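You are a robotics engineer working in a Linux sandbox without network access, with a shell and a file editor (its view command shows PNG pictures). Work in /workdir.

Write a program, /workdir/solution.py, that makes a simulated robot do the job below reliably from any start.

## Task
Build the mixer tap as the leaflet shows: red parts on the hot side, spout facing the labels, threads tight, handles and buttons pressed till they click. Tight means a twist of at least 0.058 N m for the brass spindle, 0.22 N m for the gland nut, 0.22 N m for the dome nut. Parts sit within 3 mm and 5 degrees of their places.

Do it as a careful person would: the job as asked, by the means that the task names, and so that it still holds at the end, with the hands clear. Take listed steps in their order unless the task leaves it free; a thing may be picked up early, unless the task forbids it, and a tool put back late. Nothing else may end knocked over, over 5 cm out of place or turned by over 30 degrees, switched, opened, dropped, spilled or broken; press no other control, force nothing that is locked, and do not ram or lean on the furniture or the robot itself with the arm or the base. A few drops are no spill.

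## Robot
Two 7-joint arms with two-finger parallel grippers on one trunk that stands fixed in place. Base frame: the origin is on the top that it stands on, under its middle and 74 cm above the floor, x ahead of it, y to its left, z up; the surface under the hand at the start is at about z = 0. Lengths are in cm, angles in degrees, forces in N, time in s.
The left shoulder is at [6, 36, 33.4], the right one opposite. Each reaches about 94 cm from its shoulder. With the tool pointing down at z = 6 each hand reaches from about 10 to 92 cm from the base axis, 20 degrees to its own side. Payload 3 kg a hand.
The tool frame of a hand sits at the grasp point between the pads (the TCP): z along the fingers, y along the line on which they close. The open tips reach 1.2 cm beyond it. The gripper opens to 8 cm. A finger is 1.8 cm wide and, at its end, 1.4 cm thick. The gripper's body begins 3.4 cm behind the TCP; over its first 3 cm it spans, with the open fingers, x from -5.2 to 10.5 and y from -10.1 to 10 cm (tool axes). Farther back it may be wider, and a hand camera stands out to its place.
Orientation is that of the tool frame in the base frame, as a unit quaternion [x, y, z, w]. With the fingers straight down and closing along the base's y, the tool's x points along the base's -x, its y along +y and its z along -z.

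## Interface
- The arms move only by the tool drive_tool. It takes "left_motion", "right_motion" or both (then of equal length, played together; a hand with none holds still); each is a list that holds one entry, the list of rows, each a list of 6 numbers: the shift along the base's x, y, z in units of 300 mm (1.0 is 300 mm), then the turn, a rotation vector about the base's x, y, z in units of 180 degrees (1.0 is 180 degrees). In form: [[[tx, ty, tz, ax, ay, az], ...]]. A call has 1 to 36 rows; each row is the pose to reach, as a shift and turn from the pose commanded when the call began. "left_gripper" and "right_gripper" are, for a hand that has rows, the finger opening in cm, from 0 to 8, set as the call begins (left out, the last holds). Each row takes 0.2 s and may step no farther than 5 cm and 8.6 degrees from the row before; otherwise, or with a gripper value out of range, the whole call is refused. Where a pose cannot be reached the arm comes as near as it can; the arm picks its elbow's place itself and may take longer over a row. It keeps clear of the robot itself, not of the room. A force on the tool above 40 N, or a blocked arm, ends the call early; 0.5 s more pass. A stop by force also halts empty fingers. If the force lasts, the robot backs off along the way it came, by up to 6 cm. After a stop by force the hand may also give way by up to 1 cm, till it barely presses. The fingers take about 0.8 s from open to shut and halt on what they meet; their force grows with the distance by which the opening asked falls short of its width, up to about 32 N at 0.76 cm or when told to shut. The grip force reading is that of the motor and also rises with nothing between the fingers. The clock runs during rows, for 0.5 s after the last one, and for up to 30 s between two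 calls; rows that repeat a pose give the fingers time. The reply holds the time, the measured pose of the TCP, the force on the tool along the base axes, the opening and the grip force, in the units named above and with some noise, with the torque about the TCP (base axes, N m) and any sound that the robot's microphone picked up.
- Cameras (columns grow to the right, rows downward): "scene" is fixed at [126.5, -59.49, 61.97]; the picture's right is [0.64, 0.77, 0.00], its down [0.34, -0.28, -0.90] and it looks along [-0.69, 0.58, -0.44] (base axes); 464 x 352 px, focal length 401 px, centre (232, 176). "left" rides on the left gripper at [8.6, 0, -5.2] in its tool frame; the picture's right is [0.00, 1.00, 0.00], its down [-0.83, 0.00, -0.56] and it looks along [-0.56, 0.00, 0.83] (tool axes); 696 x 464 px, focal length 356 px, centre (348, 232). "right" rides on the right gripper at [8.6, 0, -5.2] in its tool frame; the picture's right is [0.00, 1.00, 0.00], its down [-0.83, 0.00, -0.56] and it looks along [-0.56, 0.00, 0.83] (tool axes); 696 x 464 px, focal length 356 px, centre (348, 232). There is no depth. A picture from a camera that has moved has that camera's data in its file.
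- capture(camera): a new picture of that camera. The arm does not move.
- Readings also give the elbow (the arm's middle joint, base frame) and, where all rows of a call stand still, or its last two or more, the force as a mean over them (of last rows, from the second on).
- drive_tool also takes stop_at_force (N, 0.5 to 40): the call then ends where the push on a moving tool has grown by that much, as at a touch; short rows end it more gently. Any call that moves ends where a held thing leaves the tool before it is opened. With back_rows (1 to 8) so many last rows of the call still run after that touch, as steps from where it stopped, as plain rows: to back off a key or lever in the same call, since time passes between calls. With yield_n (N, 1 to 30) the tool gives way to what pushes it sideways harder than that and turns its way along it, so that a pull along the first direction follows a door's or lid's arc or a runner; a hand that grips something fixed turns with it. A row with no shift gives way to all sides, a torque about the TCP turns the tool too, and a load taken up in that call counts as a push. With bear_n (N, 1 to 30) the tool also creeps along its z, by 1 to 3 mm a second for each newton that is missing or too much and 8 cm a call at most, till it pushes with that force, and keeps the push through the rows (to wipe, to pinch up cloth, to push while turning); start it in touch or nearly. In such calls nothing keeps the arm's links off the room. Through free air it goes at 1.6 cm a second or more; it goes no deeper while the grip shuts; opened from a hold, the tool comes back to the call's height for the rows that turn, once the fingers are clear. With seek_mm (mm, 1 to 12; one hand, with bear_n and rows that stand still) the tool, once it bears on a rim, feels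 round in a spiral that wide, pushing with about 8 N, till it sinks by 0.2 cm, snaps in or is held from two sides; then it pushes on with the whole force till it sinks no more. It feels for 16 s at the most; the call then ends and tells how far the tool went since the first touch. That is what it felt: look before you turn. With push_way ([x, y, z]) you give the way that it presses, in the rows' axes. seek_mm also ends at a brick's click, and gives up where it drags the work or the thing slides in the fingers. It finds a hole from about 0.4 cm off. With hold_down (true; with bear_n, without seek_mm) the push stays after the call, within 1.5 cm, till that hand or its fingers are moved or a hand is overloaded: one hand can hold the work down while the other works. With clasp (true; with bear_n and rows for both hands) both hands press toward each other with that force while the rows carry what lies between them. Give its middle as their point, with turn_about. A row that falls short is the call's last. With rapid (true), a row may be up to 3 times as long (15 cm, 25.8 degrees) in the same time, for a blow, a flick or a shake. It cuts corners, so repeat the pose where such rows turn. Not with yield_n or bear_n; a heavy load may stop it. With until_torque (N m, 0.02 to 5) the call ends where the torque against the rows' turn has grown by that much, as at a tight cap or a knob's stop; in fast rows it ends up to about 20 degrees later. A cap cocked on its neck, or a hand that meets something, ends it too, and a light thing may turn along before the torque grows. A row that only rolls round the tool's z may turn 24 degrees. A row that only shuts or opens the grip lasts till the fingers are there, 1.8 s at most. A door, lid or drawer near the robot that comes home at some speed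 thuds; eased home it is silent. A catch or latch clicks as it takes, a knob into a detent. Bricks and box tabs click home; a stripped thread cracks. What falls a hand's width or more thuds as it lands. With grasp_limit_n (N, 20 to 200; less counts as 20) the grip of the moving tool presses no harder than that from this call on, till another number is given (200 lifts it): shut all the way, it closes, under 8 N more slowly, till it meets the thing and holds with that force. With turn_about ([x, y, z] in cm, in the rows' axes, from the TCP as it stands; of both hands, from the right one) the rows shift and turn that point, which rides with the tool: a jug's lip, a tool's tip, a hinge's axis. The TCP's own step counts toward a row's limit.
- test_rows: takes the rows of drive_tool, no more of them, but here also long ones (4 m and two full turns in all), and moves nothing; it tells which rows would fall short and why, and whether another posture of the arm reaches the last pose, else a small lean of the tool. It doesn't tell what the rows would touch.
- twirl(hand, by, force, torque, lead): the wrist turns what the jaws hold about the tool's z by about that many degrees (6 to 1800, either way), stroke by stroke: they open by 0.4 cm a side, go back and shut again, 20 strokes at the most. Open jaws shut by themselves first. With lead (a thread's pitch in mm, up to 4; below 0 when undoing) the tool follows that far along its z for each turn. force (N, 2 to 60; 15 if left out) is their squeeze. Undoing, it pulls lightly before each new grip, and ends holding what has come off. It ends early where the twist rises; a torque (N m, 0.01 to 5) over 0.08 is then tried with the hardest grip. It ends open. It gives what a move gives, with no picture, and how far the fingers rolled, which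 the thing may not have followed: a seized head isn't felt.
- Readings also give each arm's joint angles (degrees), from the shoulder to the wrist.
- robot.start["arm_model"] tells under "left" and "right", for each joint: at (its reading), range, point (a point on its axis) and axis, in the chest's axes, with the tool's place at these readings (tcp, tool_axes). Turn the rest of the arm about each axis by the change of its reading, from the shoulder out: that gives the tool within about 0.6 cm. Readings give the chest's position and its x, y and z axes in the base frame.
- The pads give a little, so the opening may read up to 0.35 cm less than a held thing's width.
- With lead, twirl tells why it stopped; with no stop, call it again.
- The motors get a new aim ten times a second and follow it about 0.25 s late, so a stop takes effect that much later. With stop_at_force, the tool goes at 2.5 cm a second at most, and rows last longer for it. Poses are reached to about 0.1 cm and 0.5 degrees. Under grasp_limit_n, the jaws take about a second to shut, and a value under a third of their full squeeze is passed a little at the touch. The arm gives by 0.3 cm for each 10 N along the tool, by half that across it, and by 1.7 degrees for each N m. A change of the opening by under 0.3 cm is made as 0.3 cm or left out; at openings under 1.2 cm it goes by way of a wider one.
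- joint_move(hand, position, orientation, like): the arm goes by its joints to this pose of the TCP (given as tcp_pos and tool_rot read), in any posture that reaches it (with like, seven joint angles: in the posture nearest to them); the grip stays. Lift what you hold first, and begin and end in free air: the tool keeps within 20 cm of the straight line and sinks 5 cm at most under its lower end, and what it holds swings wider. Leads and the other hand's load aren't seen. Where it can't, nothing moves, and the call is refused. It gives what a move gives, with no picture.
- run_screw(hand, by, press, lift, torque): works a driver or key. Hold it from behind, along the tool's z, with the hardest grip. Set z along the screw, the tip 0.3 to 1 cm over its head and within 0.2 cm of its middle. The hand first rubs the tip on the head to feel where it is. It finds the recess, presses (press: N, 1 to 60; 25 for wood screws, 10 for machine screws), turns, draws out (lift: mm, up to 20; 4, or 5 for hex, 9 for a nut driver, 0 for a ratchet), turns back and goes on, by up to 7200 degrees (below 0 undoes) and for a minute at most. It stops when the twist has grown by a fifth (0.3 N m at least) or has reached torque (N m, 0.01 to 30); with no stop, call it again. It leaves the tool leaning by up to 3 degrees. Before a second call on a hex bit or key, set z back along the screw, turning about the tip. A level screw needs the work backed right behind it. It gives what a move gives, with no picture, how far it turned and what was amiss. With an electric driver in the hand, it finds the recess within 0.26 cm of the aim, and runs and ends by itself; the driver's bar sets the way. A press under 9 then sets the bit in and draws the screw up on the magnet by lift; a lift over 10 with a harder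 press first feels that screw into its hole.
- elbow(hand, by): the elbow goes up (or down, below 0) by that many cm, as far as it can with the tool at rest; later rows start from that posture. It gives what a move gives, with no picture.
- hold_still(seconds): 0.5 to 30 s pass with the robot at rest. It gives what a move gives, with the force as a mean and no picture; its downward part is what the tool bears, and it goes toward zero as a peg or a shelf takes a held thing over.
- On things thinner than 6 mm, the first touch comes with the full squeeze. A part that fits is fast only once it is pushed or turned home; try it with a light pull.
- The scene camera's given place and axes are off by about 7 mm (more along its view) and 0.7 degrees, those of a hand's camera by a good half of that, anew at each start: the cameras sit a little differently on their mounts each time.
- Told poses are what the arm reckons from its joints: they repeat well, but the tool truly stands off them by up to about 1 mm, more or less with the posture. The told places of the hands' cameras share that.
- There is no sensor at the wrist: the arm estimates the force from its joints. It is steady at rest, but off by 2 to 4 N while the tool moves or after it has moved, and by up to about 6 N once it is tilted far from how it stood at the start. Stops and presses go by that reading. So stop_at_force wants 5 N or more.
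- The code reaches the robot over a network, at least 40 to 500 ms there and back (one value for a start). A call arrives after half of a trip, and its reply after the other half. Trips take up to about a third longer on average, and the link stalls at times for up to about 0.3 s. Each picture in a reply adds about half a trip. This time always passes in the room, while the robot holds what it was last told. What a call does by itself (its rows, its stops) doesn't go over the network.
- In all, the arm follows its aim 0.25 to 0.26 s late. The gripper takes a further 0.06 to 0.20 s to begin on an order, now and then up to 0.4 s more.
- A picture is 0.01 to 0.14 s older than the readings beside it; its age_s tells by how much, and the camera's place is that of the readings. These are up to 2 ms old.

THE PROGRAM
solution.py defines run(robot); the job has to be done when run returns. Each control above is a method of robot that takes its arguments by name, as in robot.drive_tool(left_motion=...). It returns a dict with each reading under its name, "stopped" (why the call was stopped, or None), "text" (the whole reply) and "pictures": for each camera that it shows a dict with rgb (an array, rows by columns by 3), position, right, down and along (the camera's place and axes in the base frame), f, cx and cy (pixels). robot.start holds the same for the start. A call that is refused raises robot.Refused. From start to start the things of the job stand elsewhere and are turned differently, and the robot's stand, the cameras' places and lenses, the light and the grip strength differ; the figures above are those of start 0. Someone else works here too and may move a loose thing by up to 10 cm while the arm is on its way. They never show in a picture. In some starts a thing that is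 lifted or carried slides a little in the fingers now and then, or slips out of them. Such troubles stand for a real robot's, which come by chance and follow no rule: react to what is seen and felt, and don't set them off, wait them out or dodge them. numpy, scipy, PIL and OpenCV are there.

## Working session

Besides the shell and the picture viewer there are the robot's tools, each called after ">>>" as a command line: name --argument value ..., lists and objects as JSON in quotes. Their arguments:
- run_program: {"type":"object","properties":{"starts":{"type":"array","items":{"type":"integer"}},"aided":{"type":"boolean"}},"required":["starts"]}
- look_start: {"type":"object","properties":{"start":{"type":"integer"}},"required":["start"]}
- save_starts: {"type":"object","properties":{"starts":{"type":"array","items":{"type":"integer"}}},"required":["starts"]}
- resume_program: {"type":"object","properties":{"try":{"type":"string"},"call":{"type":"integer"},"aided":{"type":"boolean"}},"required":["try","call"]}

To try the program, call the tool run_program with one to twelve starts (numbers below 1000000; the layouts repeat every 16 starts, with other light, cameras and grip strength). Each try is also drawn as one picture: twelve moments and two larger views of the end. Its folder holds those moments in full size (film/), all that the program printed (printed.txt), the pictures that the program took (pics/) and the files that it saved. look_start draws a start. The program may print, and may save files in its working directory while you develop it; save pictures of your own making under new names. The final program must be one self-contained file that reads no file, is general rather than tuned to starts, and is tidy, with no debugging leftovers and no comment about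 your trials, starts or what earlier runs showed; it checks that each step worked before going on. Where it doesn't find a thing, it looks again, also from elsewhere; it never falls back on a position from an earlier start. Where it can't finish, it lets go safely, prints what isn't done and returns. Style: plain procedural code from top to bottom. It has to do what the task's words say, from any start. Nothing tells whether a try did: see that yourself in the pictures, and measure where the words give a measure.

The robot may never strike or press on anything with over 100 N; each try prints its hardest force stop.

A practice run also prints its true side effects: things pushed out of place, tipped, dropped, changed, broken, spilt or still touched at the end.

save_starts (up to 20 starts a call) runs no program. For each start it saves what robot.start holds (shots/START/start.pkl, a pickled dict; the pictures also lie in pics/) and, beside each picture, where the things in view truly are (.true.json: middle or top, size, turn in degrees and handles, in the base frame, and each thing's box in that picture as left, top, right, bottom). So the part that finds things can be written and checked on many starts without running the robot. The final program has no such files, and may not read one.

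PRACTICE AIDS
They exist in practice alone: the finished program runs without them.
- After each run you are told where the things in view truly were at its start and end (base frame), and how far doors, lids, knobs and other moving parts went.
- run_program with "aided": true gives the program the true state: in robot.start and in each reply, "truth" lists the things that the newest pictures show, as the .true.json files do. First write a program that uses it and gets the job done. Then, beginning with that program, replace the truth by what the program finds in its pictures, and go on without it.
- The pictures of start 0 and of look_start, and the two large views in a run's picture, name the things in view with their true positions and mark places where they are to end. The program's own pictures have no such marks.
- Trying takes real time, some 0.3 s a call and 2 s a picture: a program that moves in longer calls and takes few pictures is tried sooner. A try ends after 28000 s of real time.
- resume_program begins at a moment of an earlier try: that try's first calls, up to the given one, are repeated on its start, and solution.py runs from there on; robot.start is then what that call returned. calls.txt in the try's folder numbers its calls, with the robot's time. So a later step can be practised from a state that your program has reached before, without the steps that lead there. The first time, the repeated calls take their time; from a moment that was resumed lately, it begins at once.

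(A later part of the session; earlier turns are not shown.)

```bash
cd /workdir; cat src/c_vision.py src/d_scene.py
```

```text
# ---------------------------------------------------------------- shapes

def solid(outline, origin=(0, 0, 0), frame=np.eye(3), rims=True):
    """A solid of revolution, with the points on its rims and faces that pictures are compared at."""
    corners = np.array(outline, float)
    sides = np.roll(corners, -1, 0) - corners
    normals = unit(sides[:, ::-1] * [-1, 1])
    rim, face = [np.zeros((0, 13))], []
    for (r, h), side, normal, before in zip(corners, sides, normals, np.roll(normals, 1, 0)):
        if rims and r > 0 and before[0] * normal[1] - before[1] * normal[0] < 0:
            a = np.linspace(0, 360, int(60 * r), endpoint=False)
            rim.append(np.c_[ring(r, h, a), ring(1, 0, a + 90), ring(*normal, a), ring(*before, a),
                             np.full(len(a), normal @ before < 0.85)])
        a = np.arange(0, 360, 30)
        middle = (r, h) + side / 2
        face.append(np.c_[ring(*middle, a), ring(*normal, a) * middle[0] * np.linalg.norm(side)])
    section = cv2.fillPoly(np.zeros((600, 150), np.uint8), [np.int32(np.round(corners * 50))], 1)
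    section = cv2.erode(section, np.ones((3, 3)))
    section[[0, -1]] = 0
    return dict(corners=corners, sides=sides, rim=np.vstack(rim), face=np.vstack(face), section=section,
                origin=np.array(origin, float), frame=frame)


def ring(r, h, degrees):
    a = np.radians(degrees)
    return np.c_[r * np.cos(a), r * np.sin(a), h + 0 * a]


def unhidden(piece, points, eye):
    rays = points[:, None] + unit(eye - points)[:, None] * np.arange(0.08, 4.5, 0.08)[:, None]
    r = np.minimum(np.hypot(rays[..., 0], rays[..., 1]) * 50 + 0.5, 149).astype(int)
    return ~piece["section"][np.clip(rays[..., 2] * 50 + 0.5, 0, 599).astype(int), r].any(1)


def contour(shape, eye):
    """Points and tangents of the edges that show from the eye, in the shape's own frame."""
    found = []
    for piece in shape:
        e = (eye - piece["origin"]) @ piece["frame"]
        rim = piece["rim"]
        rays = e - rim[:, :3]
        grazing = (rays * rim[:, 6:9]).sum(1) * (rays * rim[:, 9:12]).sum(1) < 0
        rows = [rim[grazing | (rim[:, 12] > 0), :6]]
        for (r, h), (dr, dh) in zip(piece["corners"], piece["sides"]):
            cosine = (r + dr / dh * (e[2] - h)) / np.hypot(e[0], e[1]) if dh < -0.25 else 1
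            if abs(cosine) < 1:
                s = np.arange(0.05, -dh, 0.1) / -dh
                for sign in (1, -1):
                    a = heading(e) + sign * np.degrees(np.arccos(cosine)) + 0 * s
                    rows.append(np.c_[ring(r + dr * s, h + dh * s, a), unit(ring(dr, dh, a))])
        rows = np.vstack(rows)
        rows = rows[unhidden(piece, rows[:, :3], e)]
        found.append(np.c_[rows[:, :3] @ piece["frame"].T + piece["origin"], rows[:, 3:] @ piece["frame"].T])
    found = np.vstack(found)
    return found[:, :3], found[:, 3:]


def surface(shape, eye):
    """Points on the shape's faces that show from the eye, with their apparent areas."""
    found = []
    for piece in shape:
        e, face = (eye - piece["origin"]) @ piece["frame"], piece["face"]
        area = (unit(e - face[:, :3]) * face[:, 3:]).sum(1)
        keep = (area > 0) & unhidden(piece, face[:, :3], e)
        found.append(np.c_[face[keep, :3] @ piece["frame"].T + piece["origin"], area[keep]])
    found = np.vstack(found)
    return found[:, :3], found[:, 3]


def add_shapes():
    for kind in KINDS.values():
        kind["shape"] = [solid(kind["outline"])]
        kind["radius"], kind["height"] = np.max(kind["outline"], 0)
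    tube = [(0, 8.8)] + [(0.77, h) for h in np.linspace(8.8, 0, 5)] + [(0, 0)]
    outlet = [(0.8, 1.35), (1.05, 1.35), (1.05, 0), (0.8, 0)]
    KINDS["spout"]["shape"] += [solid(tube, (2.4, 0, 1.72), turn([0, 1, 0], 80), False), solid(outlet, (13.5, 0, 0.7))]


def body_shape():
    bore = [(1.05, 1.3), (1.36, 1.3), (1.36, 0), (1.05, 0)]
    post = [(0, 5.1), (0.69, 5.1), (0.69, 3.85), (1.08, 3.85), (1.08, 0), (0, 0)]
    return [solid(bore, SITES[site] + UP * 6.5) for site in ("hot", "cold")] + [solid(post, UP * 5.6)]


# ---------------------------------------------------------------- pictures

def edge_map(rgb, blur):
    """The direction of the edge at each pixel, as a double angle, with a length of up to 1."""
    soft = cv2.GaussianBlur(rgb, (0, 0), blur)
    light = cv2.GaussianBlur(rgb.mean(2), (0, 0), 4 * blur)[..., None] + 25
    gx, gy = (cv2.Sobel(soft, cv2.CV_32F, *d, scale=blur / 8) / light for d in ((1, 0), (0, 1)))
    xx, xy, yy = (gx * gx).sum(2), (gx * gy).sum(2), (gy * gy).sum(2)
    return np.dstack([xx - yy, 2 * xy]) / (xx + yy + 0.06 ** 2)[..., None]


def colour_map(rgb):
    """The index in COLOURS of each pixel."""
    hue, saturation, value = cv2.split(cv2.cvtColor(cv2.GaussianBlur(rgb, (0, 0), 0.8), cv2.COLOR_RGB2HSV))
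    around = cv2.blur(value, (71, 71))
    green = (hue > 80) & (hue < 190) & (saturation > 0.1)
    glaring = (abs(hue - 57) < 11) & (saturation > 0.2) & (value > 1.1 * around)
    tests = [(abs(wrap(hue + 4)) < 13) & (saturation > 0.35) & (value > 30),
             (abs(hue - 217) < 22) & (saturation > 0.35) & (value > 30),
             (abs(hue - 45) < 13) & (saturation > 0.55) & (value > 0.4 * around) | glaring,
             (value < 0.45 * around) & ~(green & (saturation > 0.3) & (value > 20)),
             (saturation < 0.3) & ~green | (abs(hue - 47) < 13) & (saturation < 0.45)]
    return np.select(tests, [1, 2, 3, 4, 5]).astype(np.uint8)


def paint(view):
    """Sets the view's balanced colours; a channel that the camera has clipped counts as the brightest."""
    rgb = np.float32(view["raw"] * tints[view["hand"]])
    rgb = np.where(view["raw"] > 250, rgb.max(2, keepdims=True), rgb)
    view.update(rgb=rgb, colours=colour_map(rgb))


def balance(views):
    """Measures a camera's colour cast on the strip of mat before the tap, and takes it out."""
    seen = []
    for view in views:
        pixels = project(view, grid(6, 0.5, [MAT]) * [1, 5, 1] + [64, -6, 0])[None]
        seen.append(sample(view["raw"], pixels)[sample(view["free"], pixels) > 0] + 1)
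    seen = np.vstack(seen)
    tints[views[0]["hand"]] = MAT_COLOUR / np.median(seen / seen[:, 1:2], 0)
    for view in views:
        paint(view)


def view_of(hand, picture, distance):
    """Prepares a picture of things that lie about that far from the camera."""
    axes = Rotation.from_matrix(np.c_[picture["right"], picture["down"], picture["along"]]).as_matrix()
    R, rgb = axes @ MOUNT_AXES.T, np.float32(picture["rgb"])
    view = dict(hand=hand, p=tcp(hand), R=R, f=picture["f"], raw=rgb,
                centre=np.array([picture["cx"], picture["cy"]]) - 0.5, free=np.zeros(rgb.shape[:2], np.uint8),
                edges=edge_map(rgb, 1.0), broad=edge_map(rgb, 0.12 * picture["f"] / distance))
    paint(view)
    view["free"][3:-3, 3:-3] = 1
    for side in (1, -1):
        finger = np.array([(x, side * (gap(hand) / 2 + y), z) for x in (-1.0, 1.0)
                           for y, z in ((-0.05, 1.3), (1.5, 1.3), (-0.05, -1), (0.4, -3.4), (3, -3.4))])
        cv2.fillConvexPoly(view["free"], cv2.convexHull(np.int32(project(view, finger @ R.T + view["p"]))), 0)
    return view


def look(robot, hand, distance):
    return view_of(hand, robot.capture(camera=hand)["pictures"][hand], distance)


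def eye_of(view):
    return view["p"] + view["R"] @ (MOUNT + mounts[view["hand"]][3:])


def project(view, points):
    roll = Rotation.from_rotvec(mounts[view["hand"]][:3], degrees=True).as_matrix()
    q = (points - eye_of(view)) @ (view["R"] @ MOUNT_AXES @ roll)
    return q[..., :2] / np.maximum(q[..., 2:], 0.5) * view["f"] + view["centre"]


def sample(image, pixels):
    mode = cv2.INTER_NEAREST if image.dtype == np.uint8 else cv2.INTER_LINEAR
    return cv2.remap(image, np.float32(pixels), None, mode)


def seen_contour(view, shape, p, R, thin=1):
    """The contour's points in the shape's frame, their pixels and the normals there."""
    points, tangents = (a[::thin] for a in contour(shape, (eye_of(view) - p) @ R))
    pixels = project(view, points @ R.T + p)
    along = unit(project(view, (points + 0.01 * tangents) @ R.T + p) - pixels)
    return points, pixels, along[:, ::-1] * [1, -1]


def showing(views, p, count=4):
    """The views that show this place best."""
    views = [v for v in views if sample(v["free"], project(v, p[None, None]))[0, 0]]
    return sorted(views, key=lambda v: np.linalg.norm(project(v, p) - v["centre"]))[:count]


# ---------------------------------------------------------------- matching shapes to pictures

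def match(views, shape, colour, p, R, shifts=None):
    """How well edges and colour agree with the shape at this pose (0 to 1 each), or at each shift from it."""
    edges, thin = ("edges", 1) if shifts is None else ("broad", 3)
    shifts = np.zeros((1, 3)) if shifts is None else shifts
    sums = np.zeros((4, len(shifts)))
    for view in views:
        points, _, normals = seen_contour(view, shape, p, R, thin)
        pixels = project(view, points @ R.T + p + shifts[:, None])
        free = sample(view["free"], pixels)
        double = np.c_[normals[:, 0] ** 2 - normals[:, 1] ** 2, 2 * normals[:, 0] * normals[:, 1]]
        sums[0] += (np.einsum("snk,nk->sn", sample(view[edges], pixels), double) * free).mean(1)
        sums[1] += free.mean(1)
        if colour:
            points, area = surface(shape, (eye_of(view) - p) @ R)
            pixels = project(view, points @ R.T + p + shifts[:, None])
            weight = sample(view["free"], pixels) * area / area.sum()
            sums[2] += (weight * (sample(view["colours"], pixels) == COLOURS.index(colour))).sum(1)
            sums[3] += weight.sum(1)
    hidden = 0.4 * (len(views) - sums[1])
    return (sums[0] + 0.15 * hidden) / (sums[1] + hidden), sums[2] / np.maximum(sums[3], 0.6)


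def grid(reach, pitch, heights):
    steps = np.arange(-reach, reach + 0.01, pitch)
    return np.stack(np.meshgrid(steps, steps, heights), -1).reshape(-1, 3)


def nearest_edges(view, pixels, normals, reach):
    """The edge found within reach pixels along each normal, and how clear it is."""
    steps = np.arange(-reach - 1, reach + 1.01, 0.5)
    line = sample(view["rgb"], pixels[:, None] + normals[:, None] * steps[:, None])
    slope = np.linalg.norm(line[:, 2:] - line[:, :-2], axis=2) / (line.mean((1, 2))[:, None] + 25)
    slope = cv2.GaussianBlur(slope, (5, 1), 1.0)
    before, here, after, steps = slope[:, :-2], slope[:, 1:-1], slope[:, 2:], steps[2:-2]
    merit = (here >= before) * (here > after) * np.minimum(here, 0.4) * np.exp(-1.5 * (steps / reach) ** 2)
    best = np.arange(len(pixels)), merit.argmax(1)
    bend = np.minimum(before - 2 * here + after, -1e-6)
    offset = steps[best[1]] + 0.25 * np.clip((before - after) / bend, -1, 1)[best]
    clear = np.clip((here[best] - 0.04) / 0.15, 0, 1) * (merit[best] > 0) * sample(view["free"], pixels[None])[0]
    return pixels + normals * offset[:, None], clear


def fit(views, shape, p, R, doubt, pivot, reaches=(6, 4, 3, 2), axes=np.eye(3)):
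    """Moves a pose till its contours lie on the edges in the views.

    doubt: how far it may shift along and turn about the axes; six more numbers free the camera's mount too.
    """
    doubt = np.array(doubt, float)
    hand = views[0]["hand"]
    mount = mounts[hand].copy()

    def pose(x):
        x = x * doubt
        if len(x) > 6:
            mounts[hand] = mount + x[6:]
        spin = Rotation.from_rotvec(axes @ x[3:6], degrees=True).as_matrix()
        return pivot + spin @ (p - pivot) + axes @ x[:3], spin @ R

    def misfit(x, marks):
        q, Q = pose(x)
        gaps = [clear * ((project(view, points @ Q.T + q) - edge) * normals).sum(1)
                for view, points, normals, edge, clear in marks]
        return np.concatenate(gaps + [x])

    x = np.zeros(len(doubt))
    for reach in reaches:
        marks = []
        for view in views:
            points, pixels, normals = seen_contour(view, shape, *pose(x))
            marks.append((view, points, normals, *nearest_edges(view, pixels, normals, reach)))
        x = least_squares(misfit, x, args=(marks,), loss="cauchy", f_scale=reach / 4, max_nfev=8).x
    return pose(x)


# ---------------------------------------------------------------- finding things

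def level_plane(level):
    """The cells of a map of the table, 4 to the cm, as points at this level."""
    x, y = np.meshgrid(np.arange(400) / 4, np.arange(640) / 4 - 80)
    return np.dstack([x, y, level + 0 * x])


def spots(views, colour, size, level, count, within=1):
    """The places at this level where most edges of this colour show; long straight edges count little."""
    plane = level_plane(level)
    found, seen = np.zeros((2, *plane.shape[:2]), np.float32)
    for view in views:
        pixels = project(view, plane)
        free = sample(view["free"], pixels)
        coloured = free * (sample(view["colours"], pixels) == COLOURS.index(colour))
        edges = sample(view["broad"], pixels) * coloured[..., None]
        blurred = cv2.GaussianBlur(np.dstack([edges, np.linalg.norm(edges, axis=2), free]), (0, 0), 4 * size)
        found += blurred[..., 2] - 0.85 * np.linalg.norm(blurred[..., :2], axis=2)
        seen += blurred[..., 3]
    density = found / np.maximum(seen, 1) * within
    places = []
    while len(places) < count and density.max() > 0.005:
        row, column = np.unravel_index(density.argmax(), density.shape)
        places.append(plane[row, column])
        cv2.circle(density, (int(column), int(row)), int(10 * size), 0, -1)
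    return places


def find_body(views):
    """The rough pose of the tap body, from its red and blue labels and its rims."""
    shape, shifts, best = body_shape(), grid(1.8, 0.2, [-0.4, 0, 0.4]), (0.2, None)
    for red in spots(views, "red", 1.5, BOARD, 5):
        for blue in spots(views, "blue", 1.5, BOARD, 4):
            if abs(np.linalg.norm(blue - red) - 20.3) < 2.5:
                for twist in (-4, -2, 0, 2, 4):
                    R = turn(UP, heading(blue - red) - 90 + twist)
                    p = (red + blue) / 2 - R @ [3.8, 0, BOARD]
                    near = showing(views, p + UP * RIM, 2)
                    scores = np.array([match([view], shape, None, p, R, shifts)[0] for view in near])
                    if near and scores.max(1).mean() > best[0]:
                        best = scores.max(1).mean(), (p + shifts[scores.argmax(1)].mean(0) * [1, 1, 0], R)
    return best[1]


def calibrate(hand, views, p, R):
    """Measures the camera's seat on its mount and the body's pose together; False if they do not agree."""
    shape, shifts = body_shape(), grid(2.0, 0.125, [-0.6, -0.3, 0, 0.3, 0.6])
    marks = np.array([SITES["hot"] + UP * RIM, SITES["cold"] + UP * RIM, UP * POST])
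    mounts[hand] = np.zeros(6)
    seen = [project(view, marks @ R.T + p + shifts[match([view], shape, None, p, R, shifts)[0].argmax()])
            for view in views]

    def misfit(x):
        mounts[hand] = x[3:] * 0.4
        placed = marks @ (turn(UP, x[2]) @ R).T + p + [x[0], x[1], 0]
        return np.concatenate([(project(view, placed) - pixels).ravel() for view, pixels in zip(views, seen)] + [x])

    x = least_squares(misfit, least_squares(misfit, np.zeros(9), loss="soft_l1").x, loss="cauchy", f_scale=2).x
    misfit(x)
    p, R = p + [x[0], x[1], 0], turn(UP, x[2]) @ R
    body[hand] = fit(views, shape, p, R, [0.5, 0.5, 0.02, 0.02, 0.02, 2] + [0.4] * 6, p + UP * RIM, (5, 4, 3, 2, 2))
    return match(views, shape, None, *body[hand])[0][0] > 0.4


def find_leaflet(views):
    """Finds the leaflet's foot: a line 42 cm long with paper behind it and bare table before it."""
    plane = level_plane(TABLE)
    paper, seen = np.zeros((2, *plane.shape[:2]), np.float32)
    for view in views:
        pixels = project(view, plane)
        rgb, free = sample(view["rgb"], pixels), sample(view["free"], pixels)
        paper += free * (0.35 - np.clip((rgb[..., 0] - rgb[..., 2]) / (rgb.max(2) + 10), 0, 0.4))
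        seen += free
    paper = cv2.GaussianBlur(paper / np.maximum(seen, 1), (0, 0), 1.5)
    feet = np.stack(np.meshgrid(np.arange(24, 40, 0.5), np.arange(-36, 36.0)), -1).reshape(-1, 1, 2)
    best = -np.inf
    for yaw in np.arange(-20, 20.1, 1.5):
        front, along = turn(UP, yaw)[:2, :2].T
        line = feet + np.arange(-20.5, 21)[:, None] * along
        behind, before = (sample(paper, (line + d * front + [0, 80]) * 4) for d in (-0.7, 0.7))
        scores = (behind - before).mean(1)
        if scores.max() > best:
            best = scores.max()
            leaflet.update(foot=np.append(feet[scores.argmax(), 0], TABLE), R=turn(UP, yaw))
    return best > 0.08


def middle(part):
    return part["p"] + part["R"][:, 2] * KINDS[part["kind"]]["height"] / 2


def depth_below(kind, R):
    """How far a part in this attitude reaches below its foot."""
    r, h = np.transpose(KINDS[kind]["outline"])
    return np.max(r * np.hypot(R[2, 0], R[2, 1]) - h * R[2, 2])


def attitudes(kind):
    """The ways a part may rest, from the likely to the unlikely: its rotations, and whether it rests squarely."""
    def tipped(tilt, pitch):
        return [turn(UP, yaw) @ turn([0, 1, 0], tilt) for yaw in range(0, 360, pitch)]
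    if kind == "spout":
        return [([R @ turn([1, 0, 0], roll) for roll in rolls for R in tipped(3, 5)], False)
                for rolls in ((0,), (20, -20), (85, -85))]
    if kind == "spindle":
        return [(tipped(96, 12), True), (tipped(84, 12) + tipped(96, 12) + tipped(108, 12), False), ([np.eye(3)], True)]
    ways = [([np.eye(3)], True), (tipped(22, 45), False)]
    if kind in ("washer", "seal"):
        return ways + [(tipped(55, 30), False)]
    if "valve" in kind:
        return ways + [(tipped(104, 12), False)]
    return ways + [(tipped(180, 360), True), (tipped(55, 30) + tipped(90, 20) + tipped(155, 60), False)]


def refined(views, kind, p, R, square=False):
    """The best reading near this pose, with a score for how well the views bear it out: about 1 where it is plain."""
    spec = KINDS[kind]
    doubt = [0.5, 0.5, 0.001, 0.001, 0.001, 6] if square else [0.5, 0.5, 0.2, 6, 6, 6]
    p, R = fit(views, spec["shape"], p, R, doubt, middle(dict(kind=kind, p=p, R=R)), (3, 2, 2))
    edges, colour = match(views, spec["shape"], spec["colour"], p, R)
    return dict(kind=kind, p=p, R=R, state="loose", score=(edges[0] + min(colour[0] - 0.5, 0) * 0.8) / spec["clear"])


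def oddness(part, square, chart):
    """How much the score is to be doubted because nothing accounts for the part resting like this."""
    kind, points, upright = part["kind"], bulk(part), part["R"][2, 2]
    room = min(np.linalg.norm((middle(part) - on_body("right", site))[:2]) for site in SITES.values())
    if room < 1.1 + 0.8 * KINDS[kind]["radius"]:
        return 1
    if square:
        return 0.3 * (np.mean(points[:, 2] < height_at(fixture_map(), points) - 0.2) > 0.12) + 0.05 * (upright < -0.9)
    if kind == "spout" or np.ptp(height_at(widened(chart, 0.25), points)) > 0:
        return 0.07
    return 0.07 if abs(upright) < 0.7 and kind != "spindle" else 0.3


def try_spot(views, chart, kind, spot, rotations, square, lifts=(-0.45, 0, 0.45)):
    """The best reading of what lies at the spot as a part of this kind; lifts are heights over the ground."""
    spec, best, ground = KINDS[kind], (-np.inf,), fixture_map()
    views = showing(views, spot, 3)
    if not views:
        return None

    def places(spot, reach):
        points = grid(reach, 0.25, list({0, spec.get("perch", 0)}) if square else lifts) + spot * [1, 1, 0]
        return points + height_at(ground, points)[:, None] * UP

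    points = places(spot, 2.5 if kind == "spindle" else 1.5)
    if kind == "spout" and rotations[0][2, 2] > 0.5:
        points = places(spot, 2.0)
        hubs = match(views, spec["shape"][:1], None, points.mean(0), np.eye(3), points - points.mean(0))[0]
        if hubs.max() < 0.25:
            return None
        points = places(points[hubs.argmax()], 0.75)
    for R in rotations:
        feet = points - R[:, 2] * spec["height"] / 2 * [1, 1, 0] + UP * depth_below(kind, R)
        edges, colour = match(views, spec["shape"], spec["colour"], feet.mean(0), R, feet - feet.mean(0))
        scores = edges + 0.3 * colour
        if scores.max() > best[0]:
            best = scores.max(), feet[scores.argmax()], R
    part = refined(views, kind, *best[1:], square)
    score = part["score"] - oddness(part, square, chart)
    length = np.mean([len(contour(spec["shape"], (eye_of(view) - part["p"]) @ part["R"])[0]) for view in views])
    return dict(part, score=score, evidence=(score - 0.4) * length)


def on_body(hand, offset):
    p, R = body[hand]
    return p + R @ offset


def mask_out(views, pieces):
    """Leaves what these clouds of points cover out of all further matching."""
    for view in views:
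        for piece in pieces:
            hull = cv2.convexHull(np.int32(project(view, piece)))
            cv2.polylines(cv2.fillConvexPoly(view["free"], hull, 0), [hull], True, 0, 3)


def missing(kind):
    return sum(name == kind for name, _ in STEPS) - sum(part["kind"] == kind for part in parts)


def find_parts(views):
    """Adds the missing parts that the views show: first in their likely attitudes, and the plainest kinds last."""
    x, y, _ = np.moveaxis((level_plane(0) - body["right"][0]) @ body["right"][1], -1, 0)
    area = (abs(x - 4) < 24) & (abs(y) < 50) & (leaflet_map() < 3)
    mask_out(views, uprights() + [piece for part in parts for piece in pieces_of(part)])
    for tier, enough in ((0, 0.75), (1, 0.75), (2, 0.75), (3, 0.75), (0, 0.62), (1, 0.62)):
        for kind, spec in KINDS.items():
            if not missing(kind) or tier >= len(attitudes(kind)):
                continue
            chart = obstacle_map()
            readings = [try_spot(views, chart, kind, spot, *attitudes(kind)[tier])
                        for spot in spots(views, spec["colour"], 0.9, fixture_map() + 1.3, 24, area)]
            for part in sorted(filter(None, readings), key=lambda part: -part["score"]):
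                alone = all(np.linalg.norm(middle(part) - middle(other)) > 1.5 for other in parts)
                if missing(kind) and part["score"] > enough and alone:
                    parts.append(part)
                    mask_out(views, pieces_of(part))
```

```bash
cd /workdir; cat src/e_clear.py src/f_look.py
```

```text
# ---------------------------------------------------------------- keeping clear

def block(xs, ys, zs):
    """Points that fill a box."""
    spans = [np.linspace(a, b, int(abs(b - a) / 1.4) + 2) for a, b in (xs, ys, zs)]
    return np.stack(np.meshgrid(*spans), -1).reshape(-1, 3)


def hand_points(opening):
    """The fingers, palm, camera and wrist in the tool frame, all but the fingertips a little oversize."""
    finger = np.vstack([block((-0.9, 0.9), (0, 1.4), (-0.9, TIP)), block((-1, 1), (0.4, 2.9), (-3.4, -2.6))])
    finger = finger + [0, opening / 2, 0]
    return np.vstack([finger, finger * [1, -1, 1], block((-2.1, 2.1), (-10.2, 10.2), (-3.2, -3.1)),
                      block((7.4, 10.6), (-1.5, 1.5), (-4.1, -4.0)), block((-5.3, 7.4), (-1.6, 1.6), (-4.8, -4.7)),
                      ring(6, -9, np.arange(0, 360, 20)), ring(9, -18, np.arange(0, 360, 20))])


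def bulk(part):
    """Points on the part's outside, in the frame that its pose is given in."""
    corners = np.array(KINDS[part["kind"]]["outline"])
    points = [ring(r, h, np.arange(0, 360, 30)) for r, h in corners]
    if part["kind"] == "spout":
        points += [block((u, u + 1), (-0.8, 0.8), (0.7 + u / 5.7, 2.3 + u / 5.7)) for u in range(2, 12)]
        points += [block((12, 14.6), (-1, 1), (0.7, 4.2))]
    return np.vstack(points) @ part["R"].T + part["p"]


def pieces_of(part):
    """The part's bulk in convex pieces."""
    points = bulk(part)
    if part["kind"] != "spout":
        return [points]
    reach = (points - part["p"]) @ part["R"][:, 0]
    return [points[(reach > a) & (reach < b)] for a, b in ((-2, 1.9), (1.9, 3.1), (2.9, 7.1), (6.9, 12.1), (11.9, 15))]


def uprights():
    """Points on the two bosses and the post that stand on the tap's bar."""
    return [np.vstack([ring(radius, z, np.arange(0, 360, 30)) for z in (BAR, top)]) + on_body("right", SITES[site])
            for site, radius, top in (("hot", 1.4, RIM), ("cold", 1.4, RIM), ("post", 1.1, POST))]


def cells(points):
    """Where points lie on a map of the table, 4 cells to the cm."""
    return np.int32(np.round((points[..., :2] - [0, -80]) * 4))


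def stamp(chart, points):
    layer = cv2.fillConvexPoly(np.zeros_like(chart), cv2.convexHull(cells(points)), float(points[:, 2].max()))
    np.maximum(chart, layer, out=chart)


def height_at(chart, points):
    x, y = np.moveaxis(cells(points), -1, 0)
    return chart[np.clip(y, 0, chart.shape[0] - 1), np.clip(x, 0, chart.shape[1] - 1)]


def fixture_map():
    """How high the mat, the board with its rails and the tap's bar stand."""
    chart = np.zeros((640, 400), np.float32)
    p, R = body["right"][0] * [1, 1, 0], turn(UP, heading(body["right"][1][:, 0]))
    for xs, ys, top in (((-11, 21), (-38, 38), MAT), ((-6, 6), (-5.6, 5.6), BOARD), ((-4.9, 4.9), (-14.8, 14.8), BOARD),
                        ((-2.3, 2.3), (-12.3, 12.3), BAR)):
        stamp(chart, block(xs, ys, (top, top)) @ R.T + p)
    return chart


def leaflet_map():
    ahead, beside, _ = np.moveaxis((level_plane(TABLE) - leaflet["foot"]) @ leaflet["R"], -1, 0)
    return np.float32(np.clip((0.5 - ahead) * 2.1, 0, 28) * (abs(beside) < 22))


def obstacle_map(*skip):
    """How high everything stands, but for the parts to skip and those in the hands."""
    chart = fixture_map()
    standing = [part for part in parts if id(part) not in map(id, skip) and part["state"] not in SIDE]
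    for piece in uprights() + [piece for part in standing for piece in pieces_of(part)]:
        stamp(chart, piece)
    for radius, tops in ((0.4, bumps), (0.8, stands)):
        for top in tops:
            stamp(chart, ring(radius, 0, np.arange(0, 360, 60)) + top)
    return np.maximum(chart, leaflet_map())


def widened(chart, margin):
    return cv2.dilate(chart, cv2.getStructuringElement(cv2.MORPH_ELLIPSE, (int(8 * margin) + 1,) * 2))


def intrusion(chart, points, poses):
    """For each pose, how deep the points would reach into what stands on the map."""
    placed = points @ np.array([R.T for _, R in poses]) + np.array([p for p, _ in poses])[:, None]
    return (height_at(chart, placed) - placed[..., 2]).max(1)


def crowding(chart, points, poses):
    """A cost for each pose: 0 with room to spare, over 10 where it would touch something."""
    return sum(weight * np.clip(intrusion(widened(chart, margin), points, poses) * 5, 0, 1)
               for margin, weight in ((0, 20), (0.25, 5), (0.5, 2), (1, 1), (1.75, 0.5)))


def strain(hand, p, R):
    """A cost that grows as the pose nears the limits of the arm."""
    reach = np.linalg.norm((p - 21 * R[:, 2])[:2] - SHOULDER * [1, SIDE[hand]])
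    twist = abs(wrist_angle(hand, p, R) - WRIST_MIDDLE)
    return 2 * max(0, reach - 76) + max(0, 27 - reach) + max(0, twist - 145) / 2


def held(hand):
    return next((part for part in parts if part["state"] == hand), None)


def forget(part):
    parts[:] = [other for other in parts if other is not part]


def travel(robot, hand, p, R, grip=None):
    """Goes to a pose over whatever is in the way, no higher than it has to."""
    part = held(hand)
    points = np.vstack([hand_points(max(gap(hand), grip or 0))] + ([bulk(part)] if part else []))
    chart = widened(obstacle_map(), 1.75)
    for _ in range(4):
        p0, R0 = aim[hand]
        for height in np.arange(min(p0[2], p[2]), 40):
            start, end = (p0 + UP * max(0, height - p0[2]), R0), (p + UP * max(0, height - p[2]), R)
            if intrusion(chart, points, [start] + path(hand, start, end, 1.5)).max() < -1.2:
                break
        goals = [start] * 2 * int(height > p0[2]) + [end] * 2 * int(height > p[2]) + [(p, R)]
        if play(robot, {hand: route(hand, goals, 3.5 if part else 4.8)}, {hand: grip}):
            return
        if "left the tool" not in str(now["stopped"]):
            break
        check_grip(hand)
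    raise Trouble("the %s hand did not get to its place" % hand)


def park(robot, hand):
    p = np.array([46.0, 47 * SIDE[hand], 30])
    if np.linalg.norm(aim[hand][0] - p) > 2:
        travel(robot, hand, p, down())


def free_place(hand, lean):
    """The pose that puts the held part on the mat, on this hand's side and as far from other things as may be."""
    chart, load = obstacle_map(), bulk(held(hand))
    chart[chart < MAT] = BOARD
    room = np.minimum(cv2.distanceTransform(np.uint8(chart < 1.5), cv2.DIST_L2, 5) / 4,
                      cv2.distanceTransform(np.uint8(chart < 5), cv2.DIST_L2, 5) / 4 - 7)
    places = np.array([on_body(hand, (x, y * SIDE[hand], MAT)) for x in range(-5, 14) for y in range(18, 35)])
    points, poses, costs = np.vstack([load, hand_points(gap(hand))]), [], []
    for yaw in (0, 90, -90, 180):
        R = down(yaw, lean)
        ways = [(p - UP * (points @ R[2]).min(), R) for p in places]
        costs += list(crowding(obstacle_map(), points, [(p + UP * 0.1, R) for p, _ in ways]) + abs(yaw) / 90
                      + [strain(hand, *way) - height_at(room, way[0] + load @ R.T).min() for way in ways])
        poses += ways
    return poses[np.argmin(costs)]


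# ---------------------------------------------------------------- looking about

def look_pose(target, yaw, lean, distance):
    R = down(yaw, lean)
    return target - R @ (MOUNT + distance * MOUNT_AXES[:, 2]), R


def survey(robot):
    """Pictures of the whole work area from both hands; each further sweep looks from other places."""
    dx, dy = next(SWEEPS)
    views = []
    for x, y, lean in ((42, -43, 34), (52, -43, 26), (64, -43, 15), (64, -19, 15), (52, -19, 26), (42, -19, 34)):
        eyes = dict(right=np.array([x + dx, y + dy, 31]), left=np.array([x + dx, y + dy + 48, 31]))
        play(robot, {hand: route(hand, [look_pose(eyes[hand], 0, lean, 0)]) for hand in SIDE}, dict(left=8, right=8))
        views += [look(robot, hand, 29) for hand in SIDE]
    return views


def measure_body(robot, hand, p, R):
    """Looks at the tap body from all round, closely and from afar, to calibrate this hand's camera on it."""
    yaw, half = heading(R[:, 0]), -90 * SIDE[hand]
    views = []
    for site, spin, lean, distance in (("post", 0, 30, 22), ("hot", 0, 0, 15), ("cold", 0, 0, 15),
                                       ("post", half, 0, 17), ("cold", 2 * half, 0, 15), ("hot", 2 * half, 0, 15),
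                                       ("post", 2 * half, 20, 21)):
        travel(robot, hand, *look_pose(p + R @ SITES[site] + UP * (RIM + 0.5), yaw + spin, lean, distance), 8)
        views.append(look(robot, hand, distance))
    return calibrate(hand, views, p, R)


def get_bearings(robot):
    """Finds the tap body, the leaflet and the parts."""
    for hand in SIDE:
        resync(hand)
        tints[hand] = np.ones(3)
    for _ in range(3):
        mounts.update(left=np.zeros(6), right=np.zeros(6))
        views = survey(robot)
        for hand in SIDE:
            balance([view for view in views if view["hand"] == hand])
        rough = find_body(views)
        if rough is None or not find_leaflet(views):
            continue
        body.update(left=rough, right=rough)
        for hand in ("right", "left"):
            park(robot, OTHER[hand])
            if not measure_body(robot, hand, *rough):
                break
        else:
            find_leaflet(views)
            return find_parts(views)
    raise Trouble("the tap body and the leaflet were not made out")


def still_there(views, part):
    views = showing(views, middle(part), 3)
    return views and refined(views, part["kind"], part["p"], part["R"])["score"] > 0.65


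def loose(kind):
    return [part for part in parts if part["kind"] == kind and part["state"] in ("loose", "felt")]


def search(robot, kind, in_vain=()):
    """Looks over the table anew till a part of this kind shows; at first not where it was just looked for in vain."""
    for sweep in range(4):
        for hand in SIDE:
            park(robot, hand)
        views = survey(robot)
        parts[:] = [part for part in parts if part["state"] != "loose" or still_there(views, part)]
        mask_out(views, in_vain if sweep == 0 else ())
        find_parts(views)
        if loose(kind):
            return
    raise Trouble("no %s is to be seen" % kind)


def close_views(robot, hand, part, yaw):
    """Two slanting pictures of the part from near by and from different sides, ending about at this yaw."""
    spout = part["kind"] == "spout"
    target = middle(part) + part["R"][:, 0] * 5 * spout
    options = [(yaw + spin, lean, distance + 5 * spout) for spin in range(-180, 180, 30)
               for lean in (0, 14, 28) for distance in (17, 21, 26)]
    poses = [look_pose(target, *option) for option in options]
    sights = np.array([-R @ MOUNT_AXES[:, 2] for _, R in poses])
    rays = target + sights[:, None] * np.arange(2, 16, 0.5)[:, None]
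    hidden = (height_at(widened(obstacle_map(part), 1), rays) > rays[..., 2]).any(1)
    costs = 8 * hidden + 20 * (intrusion(widened(obstacle_map(), 1.75), hand_points(8), poses) > -1.2)
    costs = costs + [strain(hand, *pose) + lean / 10 + distance / 6 for pose, (_, lean, distance) in zip(poses, options)]
    detour = np.array([abs(wrap(spin - yaw)) / 90 for spin, _, _ in options])
    apart = np.degrees(np.arccos(np.clip(sights @ sights.T, -1, 1)))
    pairs = (costs + detour / 2)[:, None] + (costs + detour) + np.maximum(0, 46 - apart) / 4
    views = []
    for k in np.unravel_index(pairs.argmin(), pairs.shape):
        travel(robot, hand, *poses[k], 8)
        views.append(look(robot, hand, options[k][2]))
    return views


def best_reading(views, part):
    """The pose that fits the views best, of all ways to rest near the part's last place; None if none fits."""
    kind, spot, chart = part["kind"], middle(part), obstacle_map(part)
    lift = part["p"][2] - depth_below(kind, part["R"]) - height_at(fixture_map(), spot)
    readings = [try_spot(views, chart, kind, spot, *attitude) for attitude in attitudes(kind)]
    readings.append(try_spot(views, chart, kind, spot, [part["R"]], False, lift + np.arange(-0.75, 0.8, 0.25)))
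    readings = [reading for reading in readings if reading and reading["score"] > 0.58]
    return max(readings, key=lambda reading: reading["evidence"], default=None)


def locate(robot, hand, part, yaw):
    """Measures the part's pose from near by; False if it is not where it was."""
    reading = best_reading(close_views(robot, hand, part, yaw), part)
    part.update(reading or {})
    return bool(reading)
```

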